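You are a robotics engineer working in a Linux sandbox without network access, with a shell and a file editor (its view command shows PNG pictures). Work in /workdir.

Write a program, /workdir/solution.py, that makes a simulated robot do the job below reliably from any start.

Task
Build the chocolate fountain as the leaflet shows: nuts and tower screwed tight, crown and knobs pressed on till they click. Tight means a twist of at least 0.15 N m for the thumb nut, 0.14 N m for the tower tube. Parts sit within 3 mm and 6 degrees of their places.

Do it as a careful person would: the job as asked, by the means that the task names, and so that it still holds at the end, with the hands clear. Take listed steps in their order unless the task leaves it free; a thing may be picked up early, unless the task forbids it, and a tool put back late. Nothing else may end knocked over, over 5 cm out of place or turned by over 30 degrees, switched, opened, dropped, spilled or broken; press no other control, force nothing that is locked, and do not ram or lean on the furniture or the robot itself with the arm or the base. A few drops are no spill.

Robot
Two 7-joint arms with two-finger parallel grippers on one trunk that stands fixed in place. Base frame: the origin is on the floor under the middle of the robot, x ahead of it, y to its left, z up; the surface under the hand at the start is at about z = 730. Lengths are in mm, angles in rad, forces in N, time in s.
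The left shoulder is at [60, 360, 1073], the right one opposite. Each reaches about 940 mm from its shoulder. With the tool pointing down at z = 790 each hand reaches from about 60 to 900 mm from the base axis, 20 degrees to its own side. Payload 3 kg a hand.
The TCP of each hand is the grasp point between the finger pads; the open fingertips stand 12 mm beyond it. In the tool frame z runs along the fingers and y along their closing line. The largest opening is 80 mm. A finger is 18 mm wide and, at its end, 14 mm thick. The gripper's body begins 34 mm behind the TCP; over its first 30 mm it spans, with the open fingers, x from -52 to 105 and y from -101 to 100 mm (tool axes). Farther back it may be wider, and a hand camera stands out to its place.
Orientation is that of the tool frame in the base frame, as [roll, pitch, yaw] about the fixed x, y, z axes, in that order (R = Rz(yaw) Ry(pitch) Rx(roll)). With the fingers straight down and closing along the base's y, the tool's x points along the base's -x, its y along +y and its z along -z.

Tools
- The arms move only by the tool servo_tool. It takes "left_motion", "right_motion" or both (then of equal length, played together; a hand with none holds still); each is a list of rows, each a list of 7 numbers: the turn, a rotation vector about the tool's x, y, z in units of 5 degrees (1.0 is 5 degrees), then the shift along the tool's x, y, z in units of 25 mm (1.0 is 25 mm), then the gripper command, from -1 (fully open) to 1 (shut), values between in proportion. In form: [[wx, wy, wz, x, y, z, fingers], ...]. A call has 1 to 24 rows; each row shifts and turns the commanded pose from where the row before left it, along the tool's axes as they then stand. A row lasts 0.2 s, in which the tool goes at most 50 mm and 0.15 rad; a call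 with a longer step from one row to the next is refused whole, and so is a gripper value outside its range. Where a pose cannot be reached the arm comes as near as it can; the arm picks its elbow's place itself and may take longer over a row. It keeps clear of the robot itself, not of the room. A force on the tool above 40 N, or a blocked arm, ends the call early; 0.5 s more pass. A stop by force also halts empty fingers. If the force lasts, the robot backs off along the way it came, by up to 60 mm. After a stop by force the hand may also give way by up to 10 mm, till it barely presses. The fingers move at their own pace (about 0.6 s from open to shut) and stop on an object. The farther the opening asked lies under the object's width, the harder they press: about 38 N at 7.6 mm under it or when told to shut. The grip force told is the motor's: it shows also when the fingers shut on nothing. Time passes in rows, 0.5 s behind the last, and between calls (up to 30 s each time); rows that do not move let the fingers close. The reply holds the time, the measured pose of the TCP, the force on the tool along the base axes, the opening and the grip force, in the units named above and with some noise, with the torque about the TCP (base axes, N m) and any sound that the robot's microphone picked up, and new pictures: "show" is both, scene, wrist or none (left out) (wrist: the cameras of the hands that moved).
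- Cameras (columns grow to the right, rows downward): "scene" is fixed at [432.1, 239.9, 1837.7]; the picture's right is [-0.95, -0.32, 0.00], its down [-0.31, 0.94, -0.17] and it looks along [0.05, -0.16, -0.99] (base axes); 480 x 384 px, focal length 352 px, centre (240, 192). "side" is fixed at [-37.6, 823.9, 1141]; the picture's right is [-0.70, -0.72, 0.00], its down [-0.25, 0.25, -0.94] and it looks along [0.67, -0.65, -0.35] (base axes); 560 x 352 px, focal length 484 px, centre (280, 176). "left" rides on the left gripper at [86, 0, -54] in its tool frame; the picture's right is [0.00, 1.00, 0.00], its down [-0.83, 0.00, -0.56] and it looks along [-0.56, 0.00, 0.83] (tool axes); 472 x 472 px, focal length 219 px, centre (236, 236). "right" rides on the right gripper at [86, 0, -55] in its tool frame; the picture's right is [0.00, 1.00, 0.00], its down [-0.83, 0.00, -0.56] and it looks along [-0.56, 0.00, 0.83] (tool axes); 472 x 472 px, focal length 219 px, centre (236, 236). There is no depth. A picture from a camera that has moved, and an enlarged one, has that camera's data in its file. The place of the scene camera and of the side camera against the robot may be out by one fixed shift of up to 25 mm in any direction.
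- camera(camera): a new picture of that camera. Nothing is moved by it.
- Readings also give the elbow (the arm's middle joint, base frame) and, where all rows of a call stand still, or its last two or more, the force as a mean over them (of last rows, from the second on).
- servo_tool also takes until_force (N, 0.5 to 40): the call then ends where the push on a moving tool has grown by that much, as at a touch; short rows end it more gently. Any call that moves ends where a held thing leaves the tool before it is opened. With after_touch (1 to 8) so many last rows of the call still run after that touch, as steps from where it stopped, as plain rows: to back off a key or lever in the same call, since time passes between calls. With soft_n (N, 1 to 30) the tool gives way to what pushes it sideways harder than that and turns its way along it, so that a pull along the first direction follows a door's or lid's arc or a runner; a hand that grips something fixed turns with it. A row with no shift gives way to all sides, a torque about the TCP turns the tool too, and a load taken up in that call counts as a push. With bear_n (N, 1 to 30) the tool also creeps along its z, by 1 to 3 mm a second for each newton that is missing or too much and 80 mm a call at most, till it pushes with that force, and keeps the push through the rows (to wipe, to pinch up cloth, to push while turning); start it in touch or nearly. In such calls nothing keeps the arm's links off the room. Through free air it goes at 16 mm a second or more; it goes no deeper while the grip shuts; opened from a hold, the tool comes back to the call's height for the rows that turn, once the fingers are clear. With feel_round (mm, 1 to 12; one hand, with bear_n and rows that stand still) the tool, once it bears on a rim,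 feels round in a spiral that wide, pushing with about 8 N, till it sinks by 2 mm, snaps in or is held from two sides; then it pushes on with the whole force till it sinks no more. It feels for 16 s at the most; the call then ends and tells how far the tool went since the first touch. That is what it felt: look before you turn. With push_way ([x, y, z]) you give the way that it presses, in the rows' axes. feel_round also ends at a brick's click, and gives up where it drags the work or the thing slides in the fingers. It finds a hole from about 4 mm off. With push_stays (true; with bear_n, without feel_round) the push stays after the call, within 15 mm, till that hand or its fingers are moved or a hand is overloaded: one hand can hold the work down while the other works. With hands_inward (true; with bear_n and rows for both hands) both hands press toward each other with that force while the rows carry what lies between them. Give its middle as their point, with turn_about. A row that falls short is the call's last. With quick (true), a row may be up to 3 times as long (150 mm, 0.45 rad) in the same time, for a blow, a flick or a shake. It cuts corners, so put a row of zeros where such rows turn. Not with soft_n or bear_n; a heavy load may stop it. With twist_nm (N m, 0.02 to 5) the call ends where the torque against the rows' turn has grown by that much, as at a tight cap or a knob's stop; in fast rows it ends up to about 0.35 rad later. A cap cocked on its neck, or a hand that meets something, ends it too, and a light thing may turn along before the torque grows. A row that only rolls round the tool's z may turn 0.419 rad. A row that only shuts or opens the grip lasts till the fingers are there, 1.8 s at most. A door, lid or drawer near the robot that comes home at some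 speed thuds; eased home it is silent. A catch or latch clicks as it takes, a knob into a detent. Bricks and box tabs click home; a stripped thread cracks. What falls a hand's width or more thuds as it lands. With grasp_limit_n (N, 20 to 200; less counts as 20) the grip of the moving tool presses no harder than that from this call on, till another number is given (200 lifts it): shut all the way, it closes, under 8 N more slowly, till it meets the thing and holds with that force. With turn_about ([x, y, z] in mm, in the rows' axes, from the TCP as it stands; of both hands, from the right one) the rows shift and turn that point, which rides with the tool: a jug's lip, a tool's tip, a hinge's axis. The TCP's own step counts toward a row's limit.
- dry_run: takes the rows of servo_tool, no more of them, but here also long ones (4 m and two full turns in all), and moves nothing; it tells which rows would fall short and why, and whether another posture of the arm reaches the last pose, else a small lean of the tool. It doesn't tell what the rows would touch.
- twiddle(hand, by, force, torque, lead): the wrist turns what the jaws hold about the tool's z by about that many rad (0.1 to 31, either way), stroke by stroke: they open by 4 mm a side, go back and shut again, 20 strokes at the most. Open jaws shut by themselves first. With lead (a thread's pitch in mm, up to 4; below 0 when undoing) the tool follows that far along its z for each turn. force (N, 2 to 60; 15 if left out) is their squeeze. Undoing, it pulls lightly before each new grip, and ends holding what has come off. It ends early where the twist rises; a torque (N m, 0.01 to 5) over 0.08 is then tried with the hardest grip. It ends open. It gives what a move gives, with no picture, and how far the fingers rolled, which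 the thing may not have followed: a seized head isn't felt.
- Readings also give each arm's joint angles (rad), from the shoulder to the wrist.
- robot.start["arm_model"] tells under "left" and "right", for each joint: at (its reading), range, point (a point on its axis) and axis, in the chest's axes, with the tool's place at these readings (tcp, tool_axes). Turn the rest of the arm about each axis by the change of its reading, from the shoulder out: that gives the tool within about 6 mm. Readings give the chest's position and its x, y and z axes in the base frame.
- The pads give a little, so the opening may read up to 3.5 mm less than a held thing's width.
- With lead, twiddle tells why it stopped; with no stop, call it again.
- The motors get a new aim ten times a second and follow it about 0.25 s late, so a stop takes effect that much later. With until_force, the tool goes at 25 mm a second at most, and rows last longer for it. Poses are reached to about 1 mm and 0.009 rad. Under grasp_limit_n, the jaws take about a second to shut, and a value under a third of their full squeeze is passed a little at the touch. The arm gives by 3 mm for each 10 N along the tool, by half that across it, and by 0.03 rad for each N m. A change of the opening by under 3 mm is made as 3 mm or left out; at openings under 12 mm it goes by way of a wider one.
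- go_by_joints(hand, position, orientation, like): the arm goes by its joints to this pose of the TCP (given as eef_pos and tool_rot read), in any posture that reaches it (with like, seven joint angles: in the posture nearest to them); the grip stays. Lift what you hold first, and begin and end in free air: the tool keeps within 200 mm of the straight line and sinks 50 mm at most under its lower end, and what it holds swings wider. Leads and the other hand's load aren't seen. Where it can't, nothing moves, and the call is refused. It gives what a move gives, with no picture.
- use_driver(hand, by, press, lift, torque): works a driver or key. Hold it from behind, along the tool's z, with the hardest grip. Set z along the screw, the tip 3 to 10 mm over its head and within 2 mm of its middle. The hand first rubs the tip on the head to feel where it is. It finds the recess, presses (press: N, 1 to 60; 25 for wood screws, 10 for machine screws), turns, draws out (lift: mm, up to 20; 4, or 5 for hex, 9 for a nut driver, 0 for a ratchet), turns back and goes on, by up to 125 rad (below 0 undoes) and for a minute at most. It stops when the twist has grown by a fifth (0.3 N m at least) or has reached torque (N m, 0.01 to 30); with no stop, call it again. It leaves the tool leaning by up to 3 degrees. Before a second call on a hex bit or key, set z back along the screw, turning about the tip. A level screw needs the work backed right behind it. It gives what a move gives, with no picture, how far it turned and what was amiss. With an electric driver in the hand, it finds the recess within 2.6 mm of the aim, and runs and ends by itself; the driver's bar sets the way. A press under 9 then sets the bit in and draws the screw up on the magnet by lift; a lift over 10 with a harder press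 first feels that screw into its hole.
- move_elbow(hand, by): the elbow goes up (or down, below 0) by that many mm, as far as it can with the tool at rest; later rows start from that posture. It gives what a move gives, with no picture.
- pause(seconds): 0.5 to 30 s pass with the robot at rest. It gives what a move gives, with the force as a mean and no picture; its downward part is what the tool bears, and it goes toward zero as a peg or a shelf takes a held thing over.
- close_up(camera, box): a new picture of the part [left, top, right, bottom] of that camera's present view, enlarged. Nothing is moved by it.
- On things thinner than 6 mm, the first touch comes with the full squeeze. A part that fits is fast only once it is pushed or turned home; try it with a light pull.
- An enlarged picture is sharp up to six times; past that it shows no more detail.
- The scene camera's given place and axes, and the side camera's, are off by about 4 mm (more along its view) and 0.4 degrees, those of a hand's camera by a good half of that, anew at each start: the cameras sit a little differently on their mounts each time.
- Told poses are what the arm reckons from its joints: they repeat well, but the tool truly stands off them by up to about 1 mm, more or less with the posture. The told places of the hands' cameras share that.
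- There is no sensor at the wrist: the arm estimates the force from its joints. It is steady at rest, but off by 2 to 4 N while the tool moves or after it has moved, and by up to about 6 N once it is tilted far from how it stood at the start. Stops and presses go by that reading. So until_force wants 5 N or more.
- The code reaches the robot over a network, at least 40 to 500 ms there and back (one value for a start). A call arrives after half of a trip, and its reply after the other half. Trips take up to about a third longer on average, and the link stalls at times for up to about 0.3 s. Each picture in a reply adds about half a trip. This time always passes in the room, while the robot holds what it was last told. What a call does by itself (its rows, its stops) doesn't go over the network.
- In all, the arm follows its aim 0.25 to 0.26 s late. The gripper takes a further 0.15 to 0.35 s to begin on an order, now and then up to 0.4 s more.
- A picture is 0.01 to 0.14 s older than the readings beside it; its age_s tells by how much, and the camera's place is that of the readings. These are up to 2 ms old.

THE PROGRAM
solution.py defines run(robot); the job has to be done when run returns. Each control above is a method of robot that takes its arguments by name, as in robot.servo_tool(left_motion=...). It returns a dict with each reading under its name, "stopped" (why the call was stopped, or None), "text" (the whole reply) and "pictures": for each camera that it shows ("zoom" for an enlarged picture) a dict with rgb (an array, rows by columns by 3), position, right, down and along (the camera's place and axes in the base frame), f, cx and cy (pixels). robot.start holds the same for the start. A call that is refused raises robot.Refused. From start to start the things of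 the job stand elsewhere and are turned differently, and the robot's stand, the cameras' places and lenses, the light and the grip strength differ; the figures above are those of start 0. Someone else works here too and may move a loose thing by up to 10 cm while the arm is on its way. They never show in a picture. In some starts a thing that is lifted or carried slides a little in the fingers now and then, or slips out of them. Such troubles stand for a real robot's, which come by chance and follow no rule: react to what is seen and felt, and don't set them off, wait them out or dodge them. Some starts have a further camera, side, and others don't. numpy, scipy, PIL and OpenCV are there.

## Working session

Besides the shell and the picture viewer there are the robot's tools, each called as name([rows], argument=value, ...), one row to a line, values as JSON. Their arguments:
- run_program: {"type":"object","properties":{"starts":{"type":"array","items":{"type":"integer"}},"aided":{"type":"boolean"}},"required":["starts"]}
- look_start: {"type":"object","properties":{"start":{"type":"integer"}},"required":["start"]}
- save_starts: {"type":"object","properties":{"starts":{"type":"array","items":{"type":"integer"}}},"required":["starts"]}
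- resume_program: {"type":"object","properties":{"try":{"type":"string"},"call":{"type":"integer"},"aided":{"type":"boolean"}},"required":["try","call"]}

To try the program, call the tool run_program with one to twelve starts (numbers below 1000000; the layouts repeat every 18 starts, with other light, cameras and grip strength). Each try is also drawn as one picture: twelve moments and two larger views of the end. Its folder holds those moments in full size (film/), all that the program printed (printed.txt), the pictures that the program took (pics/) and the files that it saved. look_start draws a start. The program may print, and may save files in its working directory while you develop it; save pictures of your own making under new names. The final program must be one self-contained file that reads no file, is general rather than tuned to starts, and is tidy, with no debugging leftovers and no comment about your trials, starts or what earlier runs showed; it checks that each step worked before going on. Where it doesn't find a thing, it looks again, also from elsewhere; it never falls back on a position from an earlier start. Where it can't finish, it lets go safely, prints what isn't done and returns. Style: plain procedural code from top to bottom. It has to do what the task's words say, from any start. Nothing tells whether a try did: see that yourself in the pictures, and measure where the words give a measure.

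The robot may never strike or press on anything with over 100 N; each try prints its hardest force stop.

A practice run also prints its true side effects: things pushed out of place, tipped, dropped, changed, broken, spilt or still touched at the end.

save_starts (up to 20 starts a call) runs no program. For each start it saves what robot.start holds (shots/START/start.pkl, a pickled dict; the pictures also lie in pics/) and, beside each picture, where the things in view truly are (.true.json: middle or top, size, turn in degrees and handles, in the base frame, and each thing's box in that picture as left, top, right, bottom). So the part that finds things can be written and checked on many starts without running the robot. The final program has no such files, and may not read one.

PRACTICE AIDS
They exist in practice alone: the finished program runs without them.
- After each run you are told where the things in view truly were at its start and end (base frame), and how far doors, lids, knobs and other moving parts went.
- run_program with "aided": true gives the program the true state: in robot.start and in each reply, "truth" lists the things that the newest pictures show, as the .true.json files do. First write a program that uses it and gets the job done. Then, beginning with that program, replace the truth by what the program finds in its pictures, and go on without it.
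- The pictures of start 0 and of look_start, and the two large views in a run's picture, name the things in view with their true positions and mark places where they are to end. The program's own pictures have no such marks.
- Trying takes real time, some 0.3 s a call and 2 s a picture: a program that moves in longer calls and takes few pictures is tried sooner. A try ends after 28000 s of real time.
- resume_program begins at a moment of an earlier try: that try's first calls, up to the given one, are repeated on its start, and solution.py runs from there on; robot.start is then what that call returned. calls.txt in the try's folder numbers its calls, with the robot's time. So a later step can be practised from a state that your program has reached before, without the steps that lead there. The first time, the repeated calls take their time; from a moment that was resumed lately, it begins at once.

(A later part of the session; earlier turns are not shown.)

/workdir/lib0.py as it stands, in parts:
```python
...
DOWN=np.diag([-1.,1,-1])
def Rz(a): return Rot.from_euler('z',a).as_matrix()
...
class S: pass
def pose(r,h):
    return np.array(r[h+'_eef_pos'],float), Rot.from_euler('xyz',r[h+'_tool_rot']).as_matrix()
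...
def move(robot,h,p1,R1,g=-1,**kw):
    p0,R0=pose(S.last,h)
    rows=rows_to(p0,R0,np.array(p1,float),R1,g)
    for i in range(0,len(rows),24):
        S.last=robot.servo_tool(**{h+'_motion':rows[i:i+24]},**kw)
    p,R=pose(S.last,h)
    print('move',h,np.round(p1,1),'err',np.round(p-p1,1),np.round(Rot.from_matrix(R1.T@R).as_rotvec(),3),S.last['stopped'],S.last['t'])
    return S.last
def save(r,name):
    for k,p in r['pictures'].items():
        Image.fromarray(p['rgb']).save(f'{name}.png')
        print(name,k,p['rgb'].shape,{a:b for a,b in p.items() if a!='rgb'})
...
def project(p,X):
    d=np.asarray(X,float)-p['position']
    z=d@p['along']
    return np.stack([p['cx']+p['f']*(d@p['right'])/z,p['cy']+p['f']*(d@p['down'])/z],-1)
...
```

View /workdir/v/a.png

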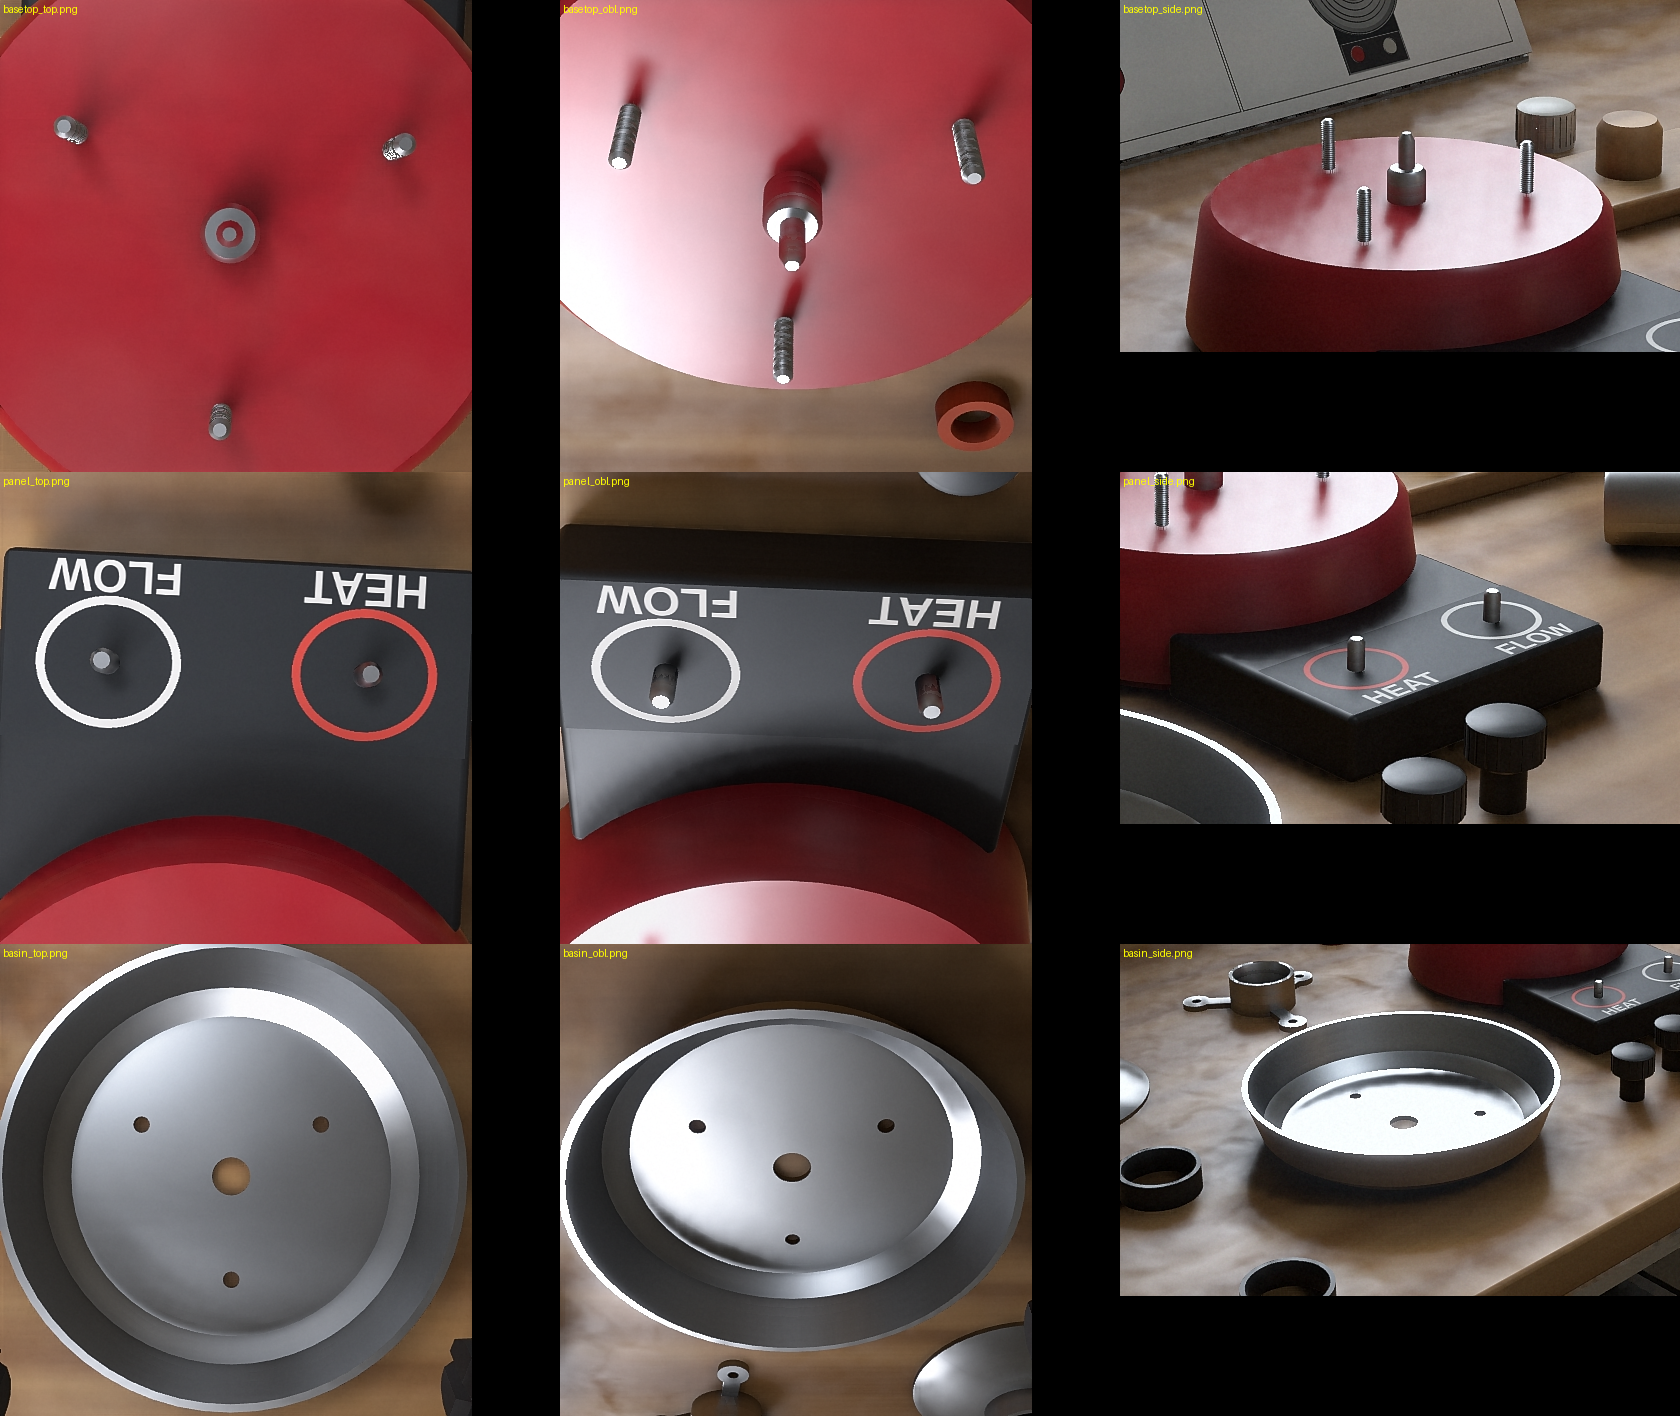

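View /workdir/v/b.png

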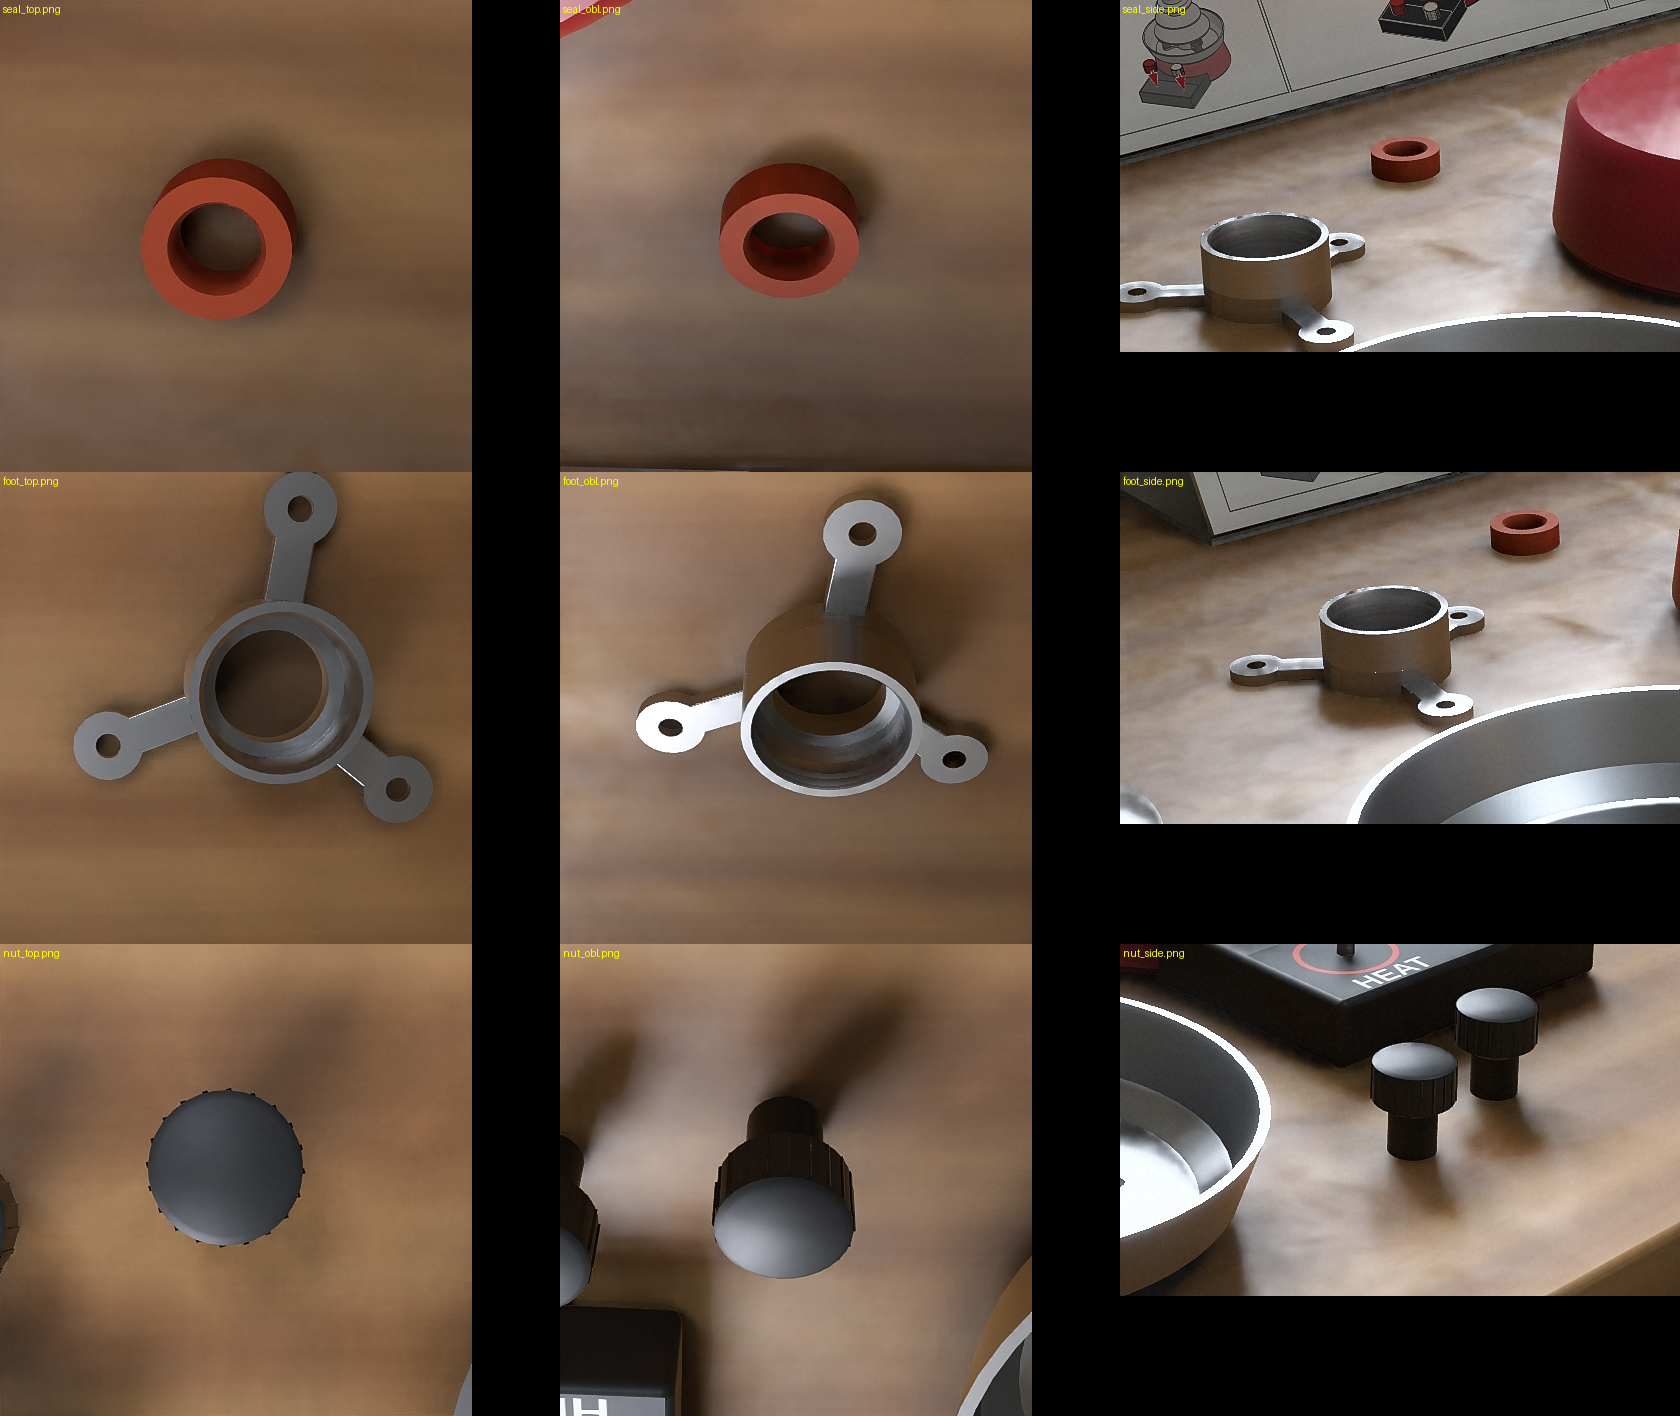

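View /workdir/v/c.png

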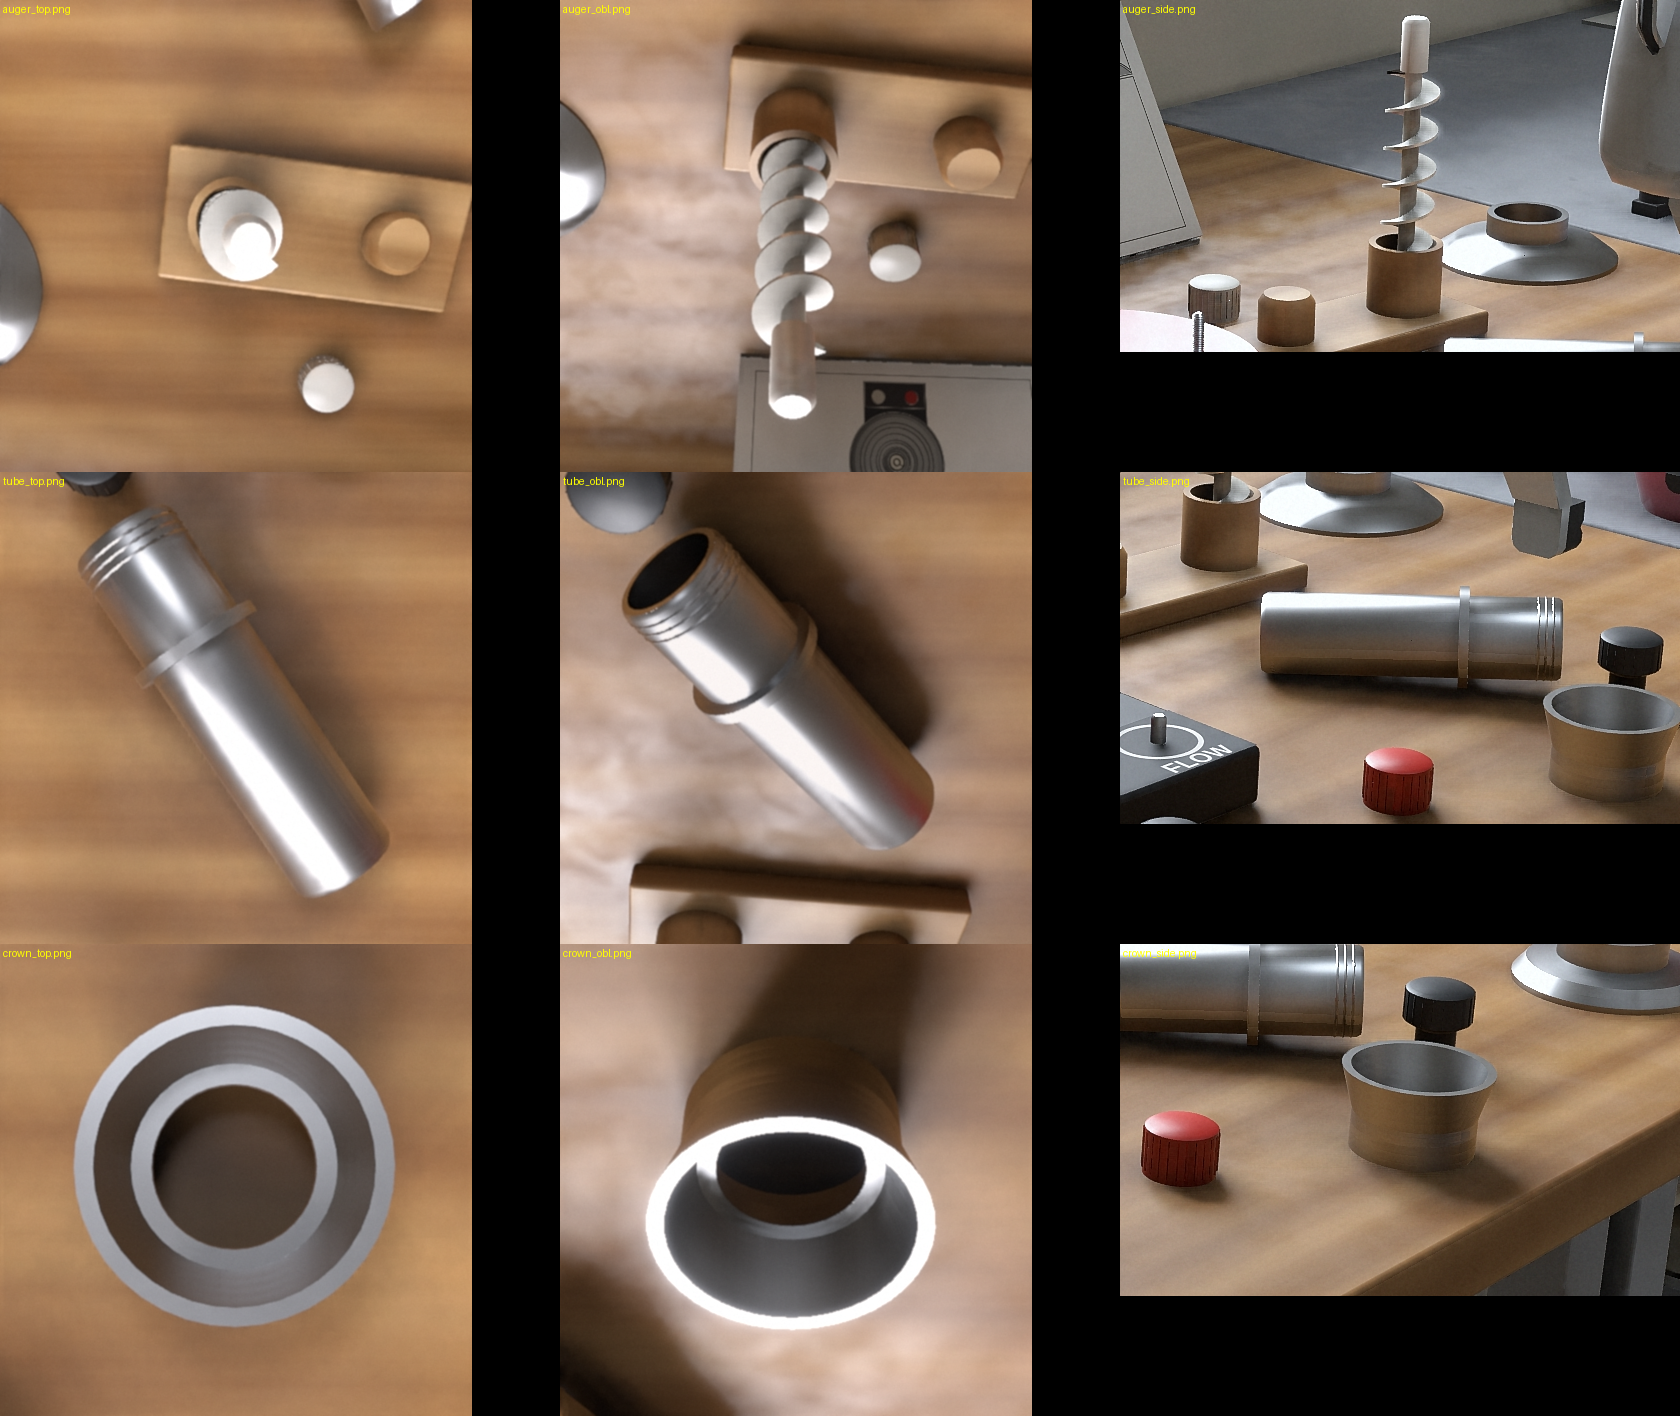

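View /workdir/v/d.png

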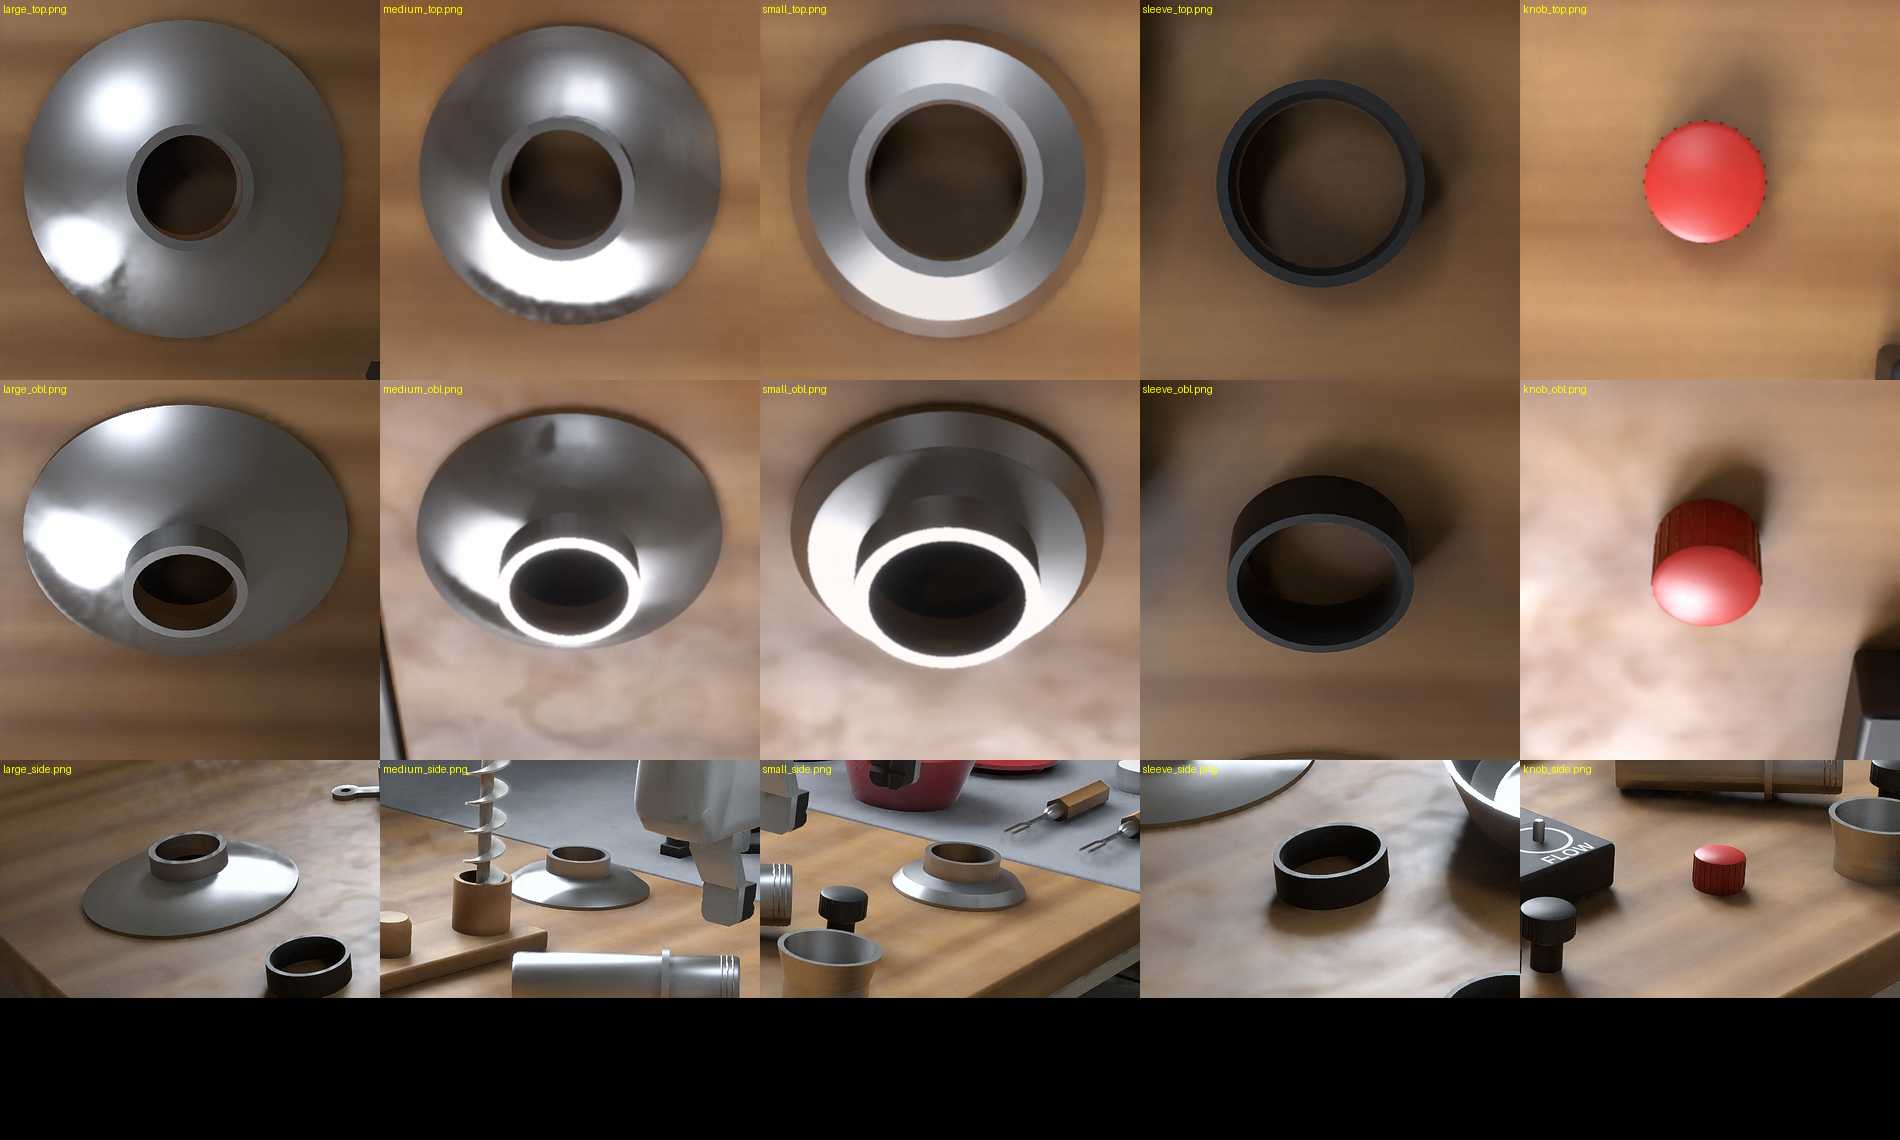

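```bash
cd /workdir; cat lib0.py > solution.py; cat >> solution.py <<'E'
import pickle
def run(robot):
    S.last=robot.start
    c=robot.start['pictures']['side']
    P=c['position']+c['along']*620+c['down']*40
    def shot(n,w=95):
        u=project(c,P-c['down']*45)
        r=robot.close_up(camera='side',box=[u[0]-w*560/352,u[1]-w,u[0]+w*560/352,u[1]+w])
        p=r['pictures']['zoom']
        Image.fromarray(p['rgb']).save(n+'.png')
        pickle.dump(({k:v for k,v in p.items() if k!='rgb'},pose(S.last,'left')),open(n+'.pkl','wb'))
    z=c['down']; x=-c['along']; R=np.stack([x,np.cross(z,x),z],1)
    R=Rot.from_matrix(R).as_matrix()
    move(robot,'left',P,R); shot('g_front')
    print(S.last['text'])
    S.last=robot.servo_tool(left_motion=[[0,0,0,0,0,0,0.4]]*4); shot('g_front_mid'); print(S.last['text']); print(S.last.keys())
    R2=R@Rz(-np.pi/2)
    move(robot,'left',P,R2); shot('g_side')
    print(S.last['text'])
    move(robot,'left',[500,300,950],DOWN)
    for k in range(4):
        move(robot,'left',[500,300,950],DOWN)
    for k in range(3):
        S.last=robot.servo_tool(left_motion=[[0,0,0,0,0,0,-1]]); print(pose(S.last,'left')[0],S.last['left_tool_rot'],S.last['left_ft_force'])
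    for k in range(6):
        S.last=robot.servo_tool(left_motion=[[0,0,0,0.008,0,0,-1]]); print(pose(S.last,'left')[0],S.last['left_tool_rot'],S.last['left_ft_force'])
    for k in range(6):
        S.last=robot.servo_tool(left_motion=[[0,0,0,-0.008,0,0,-1]]); print(pose(S.last,'left')[0],S.last['left_tool_rot'],S.last['left_ft_force'])
    r=robot.dry_run(left_motion=[[0,0,0,-20,0,0,-1]]); print(r)
    r=robot.dry_run(left_motion=[[0,0,30,0,0,0,-1]]); print(r['text'])
    r=robot.dry_run(left_motion=[[0,0,-30,0,0,0,-1]]); print(r['text'])
E
```

```text
(no output)
```

run_program(starts=[0], aided=true)

```text
start 0: the program ran to its end; ended at 31 s after 29 calls; force stops 0; side effects: none; picture: runs/005_start0/film.png
truly, at the start (base frame, mm): fountain base middle [639.0, 150.0, 767.0], turned -93.0 degrees; fountain basin middle [546.0, 359.0, 746.0], turned -90.0 degrees; shaft seal middle [808.0, 211.0, 734.0], turned -132.0 degrees; tower foot middle [747.0, 308.0, 741.0], turned -159.0 degrees; auger middle [700.0, -89.0, 814.0], turned -97.0 degrees; large tier middle [717.0, 490.0, 743.0], turned -103.0 degrees; spacer sleeve middle [448.0, 507.0, 737.0], turned 115.0 degrees; medium tier middle [731.0, -229.0, 742.0], turned 170.0 degrees; spacer sleeve middle [581.0, 494.0, 737.0], turned 118.0 degrees; small tier middle [483.0, -222.0, 741.0], turned 45.0 degrees; thumb nut middle [491.0, 191.0, 745.0], turned 139.0 degrees; thumb nut middle [482.0, 239.0, 745.0], turned 177.0 degrees; thumb nut middle [485.0, -94.0, 745.0], turned 112.0 degrees; tower tube middle [563.0, -50.0, 750.0], turned 117.0 degrees; crown middle [447.0, -18.0, 745.0], turned -8.0 degrees; heat knob middle [490.0, 59.0, 739.0], turned 150.0 degrees
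truly, at the end (base frame, mm): fountain base middle [639.0, 150.0, 767.0], turned -93.0 degrees; fountain basin middle [546.0, 359.0, 746.0], turned -90.0 degrees; shaft seal middle [808.0, 211.0, 734.0], turned -132.0 degrees; tower foot middle [747.0, 308.0, 741.0], turned -159.0 degrees; auger middle [700.0, -89.0, 814.0], turned -97.0 degrees; large tier middle [717.0, 490.0, 743.0], turned -103.0 degrees; spacer sleeve middle [448.0, 507.0, 737.0], turned 115.0 degrees; medium tier middle [731.0, -229.0, 742.0], turned 170.0 degrees; spacer sleeve middle [581.0, 494.0, 737.0], turned 118.0 degrees; small tier middle [483.0, -222.0, 741.0], turned 45.0 degrees; thumb nut middle [491.0, 191.0, 745.0], turned 139.0 degrees; thumb nut middle [482.0, 239.0, 745.0], turned 177.0 degrees; thumb nut middle [485.0, -94.0, 745.0], turned 112.0 degrees; tower tube middle [563.0, -50.0, 750.0], turned 117.0 degrees; crown middle [447.0, -18.0, 745.0], turned -8.0 degrees; heat knob middle [490.0, 59.0, 739.0], turned 150.0 degrees
s the last pose from here)', 'left hand would fall short': 'row 1 (row 1: the arm is stretched; short by 140.0 mm and 0.0 rad; no clear posture reaches the last pose from here)', 'truth': [{'name': 'fountain base', 'centre': [639.0, 150.0, 767.0], 'size': [160.0, 222.0, 75.0], 'yaw': -93.0, 'tilt': 0, 'foot_top_z': [730.0, 805.0]}, {'name': 'fountain basin', 'centre': [546.0, 359.0, 746.0], 'size': [176.0, 173.0, 32.0], 'yaw': -90.0, 'tilt': 0, 'foot_top_z': [730.0, 762.0]}, {'name': 'shaft seal', 'centre': [808.0, 211.0, 734.0], 'size': [26.0, 26.0, 9.0], 'yaw': -132.0, 'tilt': 0, 'foot_top_z': [730.0, 739.0]}, {'name': 'tower foot', 'centre': [747.0, 308.0, 741.0], 'size': [94.0, 84.0, 23.0], 'yaw': -159.0, 'tilt': 0, 'foot_top_z': [730.0, 753.0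]}, {'name': 'auger', 'centre': [700.0, -89.0, 814.0], 'size': [25.0, 25.0, 143.0], 'yaw': -97.0, 'tilt': 0, 'foot_top_z': [742.0, 885.0]}, {'name': 'large tier', 'centre': [717.0, 490.0, 743.0], 'size': [120.0, 117.0, 27.0], 'yaw': -103.0, 'tilt': 0, 'foot_top_z': [730.0, 757.0]}, {'name': 'spacer sleeve', 'centre': [448.0, 507.0, 737.0], 'size': [43.0, 43.0, 14.0], 'yaw': 115.0, 'tilt': 0, 'foot_top_z': [730.0, 744.0]}, {'name': 'medium tier', 'centre': [731.0, -229.0, 742.0], 'size': [98.0, 96.0, 25.0], 'yaw': 170.0, 'tilt': 0, 'foot_top_z': [730.0, 755.0]}, {'name': 'spacer sleeve', 'centre': [581.0, 494.0, 737.0], 'size': [43.0, 43.0, 14.0], 'yaw': 118.0, 'tilt': 0, 'foot_top_z': [730.0, 744.0]}, {'name': 'small tier', 'centre': [483.0, -222.0, 741.0], 'size': [76.0, 74.0, 23.0], 'yaw': 45.0, 'tilt': 0, 'foot_top_z': [730.0, 753.0]}, {'name': 'thumb nut', 'centre': [491.0, 191.0, 745.0], 'size': [25.0, 25.0, 30.0], 'yaw': 139.0, 'tilt': 0, 'foot_top_z': [730.0, 760.0]}, {'name': 'thumb nut', 'centre': [482.0, 239.0, 745.0], 'size': [25.0, 25.0, 30.0], 'yaw': 177.0, 'tilt': 0, 'foot_top_z': [730.0, 760.0]}, {'name': 'thumb nut', 'centre': [485.0, -94.0, 745.0], 'size': [25.0, 25.0, 30.0], 'yaw': 112.0, 'tilt': 0, 'foot_top_z': [730.0, 760.0]}, {'name': 'tower tube', 'centre': [563.0, -50.0, 750.0], 'size': [43.0, 43.0, 124.0], 'yaw': 117.0, 'tilt': 93, 'foot_top_z': [719.0, 782.0]}, {'name': 'crown', 'centre': [447.0, -18.0, 745.0], 'size': [52.0, 52.0, 30.0], 'yaw': -8.0, 'tilt': 0, 'foot_top_z': [730.0, 760.0]}, {'name': 'heat knob', 'centre': [490.0, 59.0, 739.0], 'size': [25.0, 25.0, 18.0], 'yaw': 150.0, 'tilt': 0, 'foot_top_z': [730.0, 748.0]}], 'pictures': {}}
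every row is in reach
every row is in reach
```

save_starts(starts=[18,34,52,1000])

```text
shots/18: start.pkl, pics/000_scene.true.json, pics/000_right.true.json, pics/000_left.true.json, pics/000_side.true.json
shots/34: start.pkl, pics/000_scene.true.json, pics/000_right.true.json, pics/000_left.true.json, pics/000_side.true.json
shots/52: start.pkl, pics/000_scene.true.json, pics/000_right.true.json, pics/000_left.true.json, pics/000_side.true.json
shots/1000: start.pkl, pics/000_scene.true.json, pics/000_right.true.json, pics/000_left.true.json, pics/000_side.true.json
```

```bash
cd /workdir; cat runs/005*/printed.txt | cut -c1-900; python3 - <<'E'
import json,glob,pickle
for s in [0,18,16,34,52,10,1000]:
    d=pickle.load(open(f'shots/{s}/start.pkl','rb'))
    th={}
    for f in glob.glob(f'shots/{s}/pics/*.true.json'):
        for t in json.load(open(f))['things']:
            th[(t['name'],tuple(t['centre']))]=t
    print('==',s,list(d['pictures'].keys()), d['left_eef_pos'], d['pictures']['scene']['position'], d['pictures']['left']['f'],d['pictures']['right']['f'],'; '.join(f"{k[0]} {int(k[1][0])},{int(k[1][1])},{int(k[1][2])} y{int(t['yaw'])}" for k,t in sorted(th.items())[:7]))
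E
```

```text
move left [367.2 428.7 884.2] err [-0.4 -0.3 -0.1] [-0.001 -0.005  0.005] None 2.1
t: 2.1
left_eef_pos: [366.8, 428.4, 884.1]
left_tool_rot: [3.142, -0.357, 2.363]
left_ft_force: [0.5, -1.5, 0.3]
left_moment: [0.04, 0.06, 0.01]
left_opening: 79.9
left_grip_force: 0.1
left_joint angles: [0.003, -0.199, -0.127, 2.829, -0.433, 0.789, -0.548]
left_elbow: [78.0, 370.0, 1398.9]
right_eef_pos: [622.7, -125.8, 995.6]
right_tool_rot: [-3.142, 0.0, -3.142]
right_ft_force: [0.1, -0.6, 0.4]
right_moment: [0.12, -0.07, -0.08]
right_opening: 79.9
right_grip_force: 0.1
right_joint angles: [0.305, 0.26, 0.096, 1.929, -0.031, 0.955, 0.415]
right_elbow: [211.1, -304.0, 1356.9]
left joints allow a turn about the tool's z of: [3.142, -2.618]
chest position: [-0.2, -0.2, 1072.9]
chest axes: [[1.0, 0.0, 0.0003], [0.0, 1.0, 0.0001], [-0.0003, -0.0001, 1.0]]
t: 5.0
left_eef_pos: [367.1, 428.5, 884.1]
left_tool_rot: [3.14, -0.356, 2.367]
left_ft_force: [0.6, -0.7, -0.1]
left_mean force: [0.53, -0.71, -0.12]
left_moment: [0.07, 0.09, -0.03]
left_opening: 24.1
left_grip_force: 0.0
left_joint angles: [0.002, -0.199, -0.127, 2.829, -0.433, 0.787, -0.545]
left_elbow: [78.0, 370.0, 1398.9]
right_eef_pos: [622.9, -125.6, 995.4]
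right_tool_rot: [-3.142, 0.0, -3.142]
right_ft_force: [0.7, -0.1, 0.1]
right_mean force: [0.44, -0.14, 0.1]
right_moment: [0.03, -0.05, -0.06]
right_opening: 79.9
right_grip_force: 0.1
right_joint angles: [0.305, 0.26, 0.096, 1.927, -0.03, 0.956, 0.415]
right_elbow: [211.1, -304.0, 1356.9]
left joints allow a turn about the tool's z of: [3.142, -2.618]
chest position: [0.1, -0.1, 1072.9]
chest axes: [[1.0, 0.0, 0.0], [0.0, 1.0, 0.0], [0.0, 0.0, 1.0]]
dict_keys(['stopped', 'text', 't', 'left_eef_pos', 'left_tool_rot', 'left_ft_force', 'left_mean force', 'left_moment', 'left_opening', 'left_grip_force', 'left_joint angles', 'left_elbow', 'right_eef_pos', 'right_tool_rot', 'right_ft_force', 'right_mean force', 'right_moment', 'right_opening', 'right_grip_force', 'right_joint angles', 'right_elbow', "left joints allow a turn about the tool's z of", 'chest position', 'chest axes', 'truth', 'pictures'])
move left [367.2 428.7 884.2] err [ 0.3 -0.1 -0.4] [-0.009  0.003 -0.007] None 8.9
t: 8.9
left_eef_pos: [367.5, 428.6, 883.8]
left_tool_rot: [2.771, 0.0, -2.337]
left_ft_force: [0.5, -0.2, 0.6]
left_moment: [0.01, 0.05, 0.0]
left_opening: 79.9
left_grip_force: 0.1
left_joint angles: [-0.14, -0.19, 0.03, 2.824, -0.394, 0.791, 1.011]
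left_elbow: [81.1, 361.1, 1399.2]
right_eef_pos: [623.1, -125.6, 995.4]
right_tool_rot: [-3.142, -0.001, -3.142]
right_ft_force: [1.8, 0.7, 0.0]
right_moment: [-0.12, 0.28, -0.17]
right_opening: 79.9
right_grip_force: 0.1
right_joint angles: [0.305, 0.26, 0.096, 1.927, -0.03, 0.956, 0.415]
right_elbow: [211.1, -304.0, 1356.9]
left joints allow a turn about the tool's z of: [4.712, -1.047]
chest position: [0.2, -0.1, 1072.9]
chest axes: [[1.0, 0.0, -0.0001], [0.0, 1.0, 0.0], [0.0001, 0.0, 1.0]]
move left [500 300 950] err [-0.2 -0.8  1.4] [0.002 0.    0.011] None 11.6
move left [500 300 950] err [-0.8  0.8 -0.2] [ 0.002 -0.004 -0.004] None 12.6
move left [500 300 950] err [-0.3 -0.4 -0.1] [ 0.002 -0.002 -0.002] None 13.6
move left [500 300 950] err [ 0.  -0.1  0. ] [-0.002  0.007 -0.002] None 14.5
move left [500 300 950] err [-0.1  0.1  0. ] [ 0.004 -0.007 -0.002] None 15.5
[499.9 300.1 950.1] [-3.138, 0.005, -3.14] [-0.4, -0.6, 1.5]
[499.9 300.1 950.1] [-3.138, 0.005, -3.14] [-0.3, -0.7, 1.5]
[499.9 300.1 950.1] [-3.138, 0.005, -3.14] [-0.4, -0.8, 1.5]
[499.9 300.1 950.1] [-3.138, 0.005, -3.14] [-0.3, -0.6, 1.4]
[499.9 300.1 950.1] [-3.138, 0.005, -3.14] [-0.4, -0.7, 1.3]
[499.9 300.1 950.1] [-3.138, 0.005, -3.14] [-0.3, -0.6, 1.4]
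[499.9 300.1 950.1] [-3.138, 0.005, -3.14] [-0.4, -0.6, 1.4]
[499.9 300.1 950.1] [-3.138, 0.005, -3.14] [-0.4, -0.7, 1.4]
[499.2 300.  949.9] [-3.138, 0.007, -3.14] [-1.1, -0.7, 0.3]
[499.2 300.1 949.9] [-3.138, 0.005, -3.14] [-1.0, -0.8, 0.3]
[499.2 300.1 949.9] [-3.138, 0.005, -3.14] [-1.2, -0.7, 0.3]
[499.2 300.1 949.9] [-3.138, 0.005, -3.14] [-1.1, -0.8, 0.4]
[499.9 300.3 950. ] [-3.138, 0.005, -3.138] [0.1, -0.3, 0.9]
[499.9 300.1 950.1] [-3.138, 0.005, -3.14] [0.6, -0.3, 0.7]
[499.9 300.1 950.1] [-3.138, 0.005, -3.14] [0.4, -0.2, 0.8]
{'stopped': None, 'text': 'left hand would fall short: row 1 (row 1: the arm is stretched; short by 140.0 mm and 0.0 rad; no clear posture reaches the last pose from here)', 'left hand would fall short': 'row 1 (row 1: the arm is stretched; short by 140.0 mm and 0.0 rad; no clear posture reaches the last pose from here)', 'truth': [{'name': 'fountain base', 'centre': [639.0, 150.0, 767.0], 'size': [160.0, 222.0, 75.0], 'yaw': -93.0, 'tilt': 0, 'foot_top_z': [730.0, 805.0]}, {'name': 'fountain basin', 'centre': [546.0, 359.0, 746.0], 'size': [176.0, 173.0, 32.0], 'yaw': -90.0, 'tilt': 0, 'foot_top_z': [730.0, 762.0]}, {'name': 'shaft seal', 'centre': [808.0, 211.0, 734.0], 'size': [26.0, 26.0, 9.0], 'yaw': -132.0, 'tilt': 0, 'foot_top_z': [730.0, 739.0]}, {'name': 'tower foot', 'centre': [747.0, 308.0, 741.0], 'size': [94.0, 84.0, 23.0], 'yaw': -159.0, 'tilt': 0, 'foot_top_z': [730.0, 753
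every row is in reach
every row is in reach
== 0 ['scene', 'right', 'left', 'side'] [387.6, 337.6, 1082.9] [ 432.1  239.9 1837.7] 219.4 219.4 auger 700,-89,814 y-97; crown 447,-18,745 y-8; fountain base 639,150,767 y-93; fountain basin 546,359,746 y-90; heat knob 490,59,739 y150; large tier 717,490,743 y-103; medium tier 731,-229,742 y170
== 18 ['scene', 'right', 'left', 'side'] [503.5, 367.9, 992.0] [ 419.3 -161.3 1791.6] 219.4 219.4 auger 700,-89,814 y-97; crown 447,-18,745 y-8; fountain base 640,150,767 y-93; fountain basin 546,359,746 y-90; heat knob 490,58,739 y150; large tier 717,490,743 y-103; medium tier 730,-229,742 y170
== 16 ['scene', 'right', 'left', 'side'] [526.9, 223.6, 998.0] [ 445.5  158.8 1884.7] 219.4 219.4 auger 713,-234,813 y-114; crown 516,-361,745 y80; fountain base 682,-5,767 y-84; fountain basin 596,209,746 y-90; heat knob 547,-134,739 y37; large tier 810,303,743 y-94; medium tier 943,-349,742 y-3
== 34 ['scene', 'right', 'left', 'side'] [576.7, 167.5, 1062.0] [ 973.   181.6 1834.3] 219.4 219.4 auger 713,-234,813 y-114; crown 516,-361,745 y80; fountain base 682,-5,767 y-84; fountain basin 596,209,746 y-90; heat knob 547,-134,739 y37; large tier 810,303,743 y-94; medium tier 943,-349,742 y-3
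== 52 ['scene', 'right', 'left', 'side'] [558.4, 170.7, 1029.8] [ 971.6 -101.5 1845.6] 219.4 219.4 auger 713,-234,813 y-114; crown 516,-361,745 y80; fountain base 682,-5,767 y-84; fountain basin 596,209,746 y-90; heat knob 547,-134,739 y37; large tier 810,303,743 y-94; medium tier 943,-349,742 y-3
== 10 ['scene', 'right', 'left', 'side'] [591.8, 264.4, 1087.7] [ 233.9  -33.6 1807.3] 219.4 219.4 auger 685,-270,814 y-79; crown 535,-249,745 y-133; fountain base 501,-13,767 y-91; fountain basin 401,225,746 y0; heat knob 378,105,739 y10; large tier 566,365,743 y-91; medium tier 525,-359,742 y10
== 1000 ['scene', 'right', 'left', 'side'] [486.2, 315.7, 1026.4] [  61.1  -51.6 1751.2] 219.4 219.4 auger 685,-270,814 y-79; crown 535,-249,745 y-133; fountain base 501,-13,767 y-91; fountain basin 401,225,746 y0; heat knob 378,105,739 y10; large tier 566,365,743 y-91; medium tier 525,-359,742 y10
```

```bash
cd /workdir/runs/005_start0; python3 - <<'E'
import pickle,numpy as np,cv2,sys
sys.path.insert(0,'/workdir')
from lib0 import project
out=[]
for n,ax in (('g_front',1),('g_front_mid',1),('g_side',0)):
    c,(p,R)=pickle.load(open(n+'.pkl','rb'))
    im=cv2.resize(cv2.imread(n+'.png'),None,fx=2,fy=2,interpolation=cv2.INTER_CUBIC)
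    for a in range(-120,121,20):
        for z in range(-140,21,20):
            v=np.zeros(3);v[ax]=a;v[2]=z
            u=project(c,p+R@v)*2
            cv2.circle(im,(int(u[0]),int(u[1])),3 if a==0 and z==0 else 1,(0,255,0),-1)
    out.append(im[:,200:940])
cv2.imwrite('/workdir/v/a.png',np.hstack(out))
E
```

```text
(no output)
```

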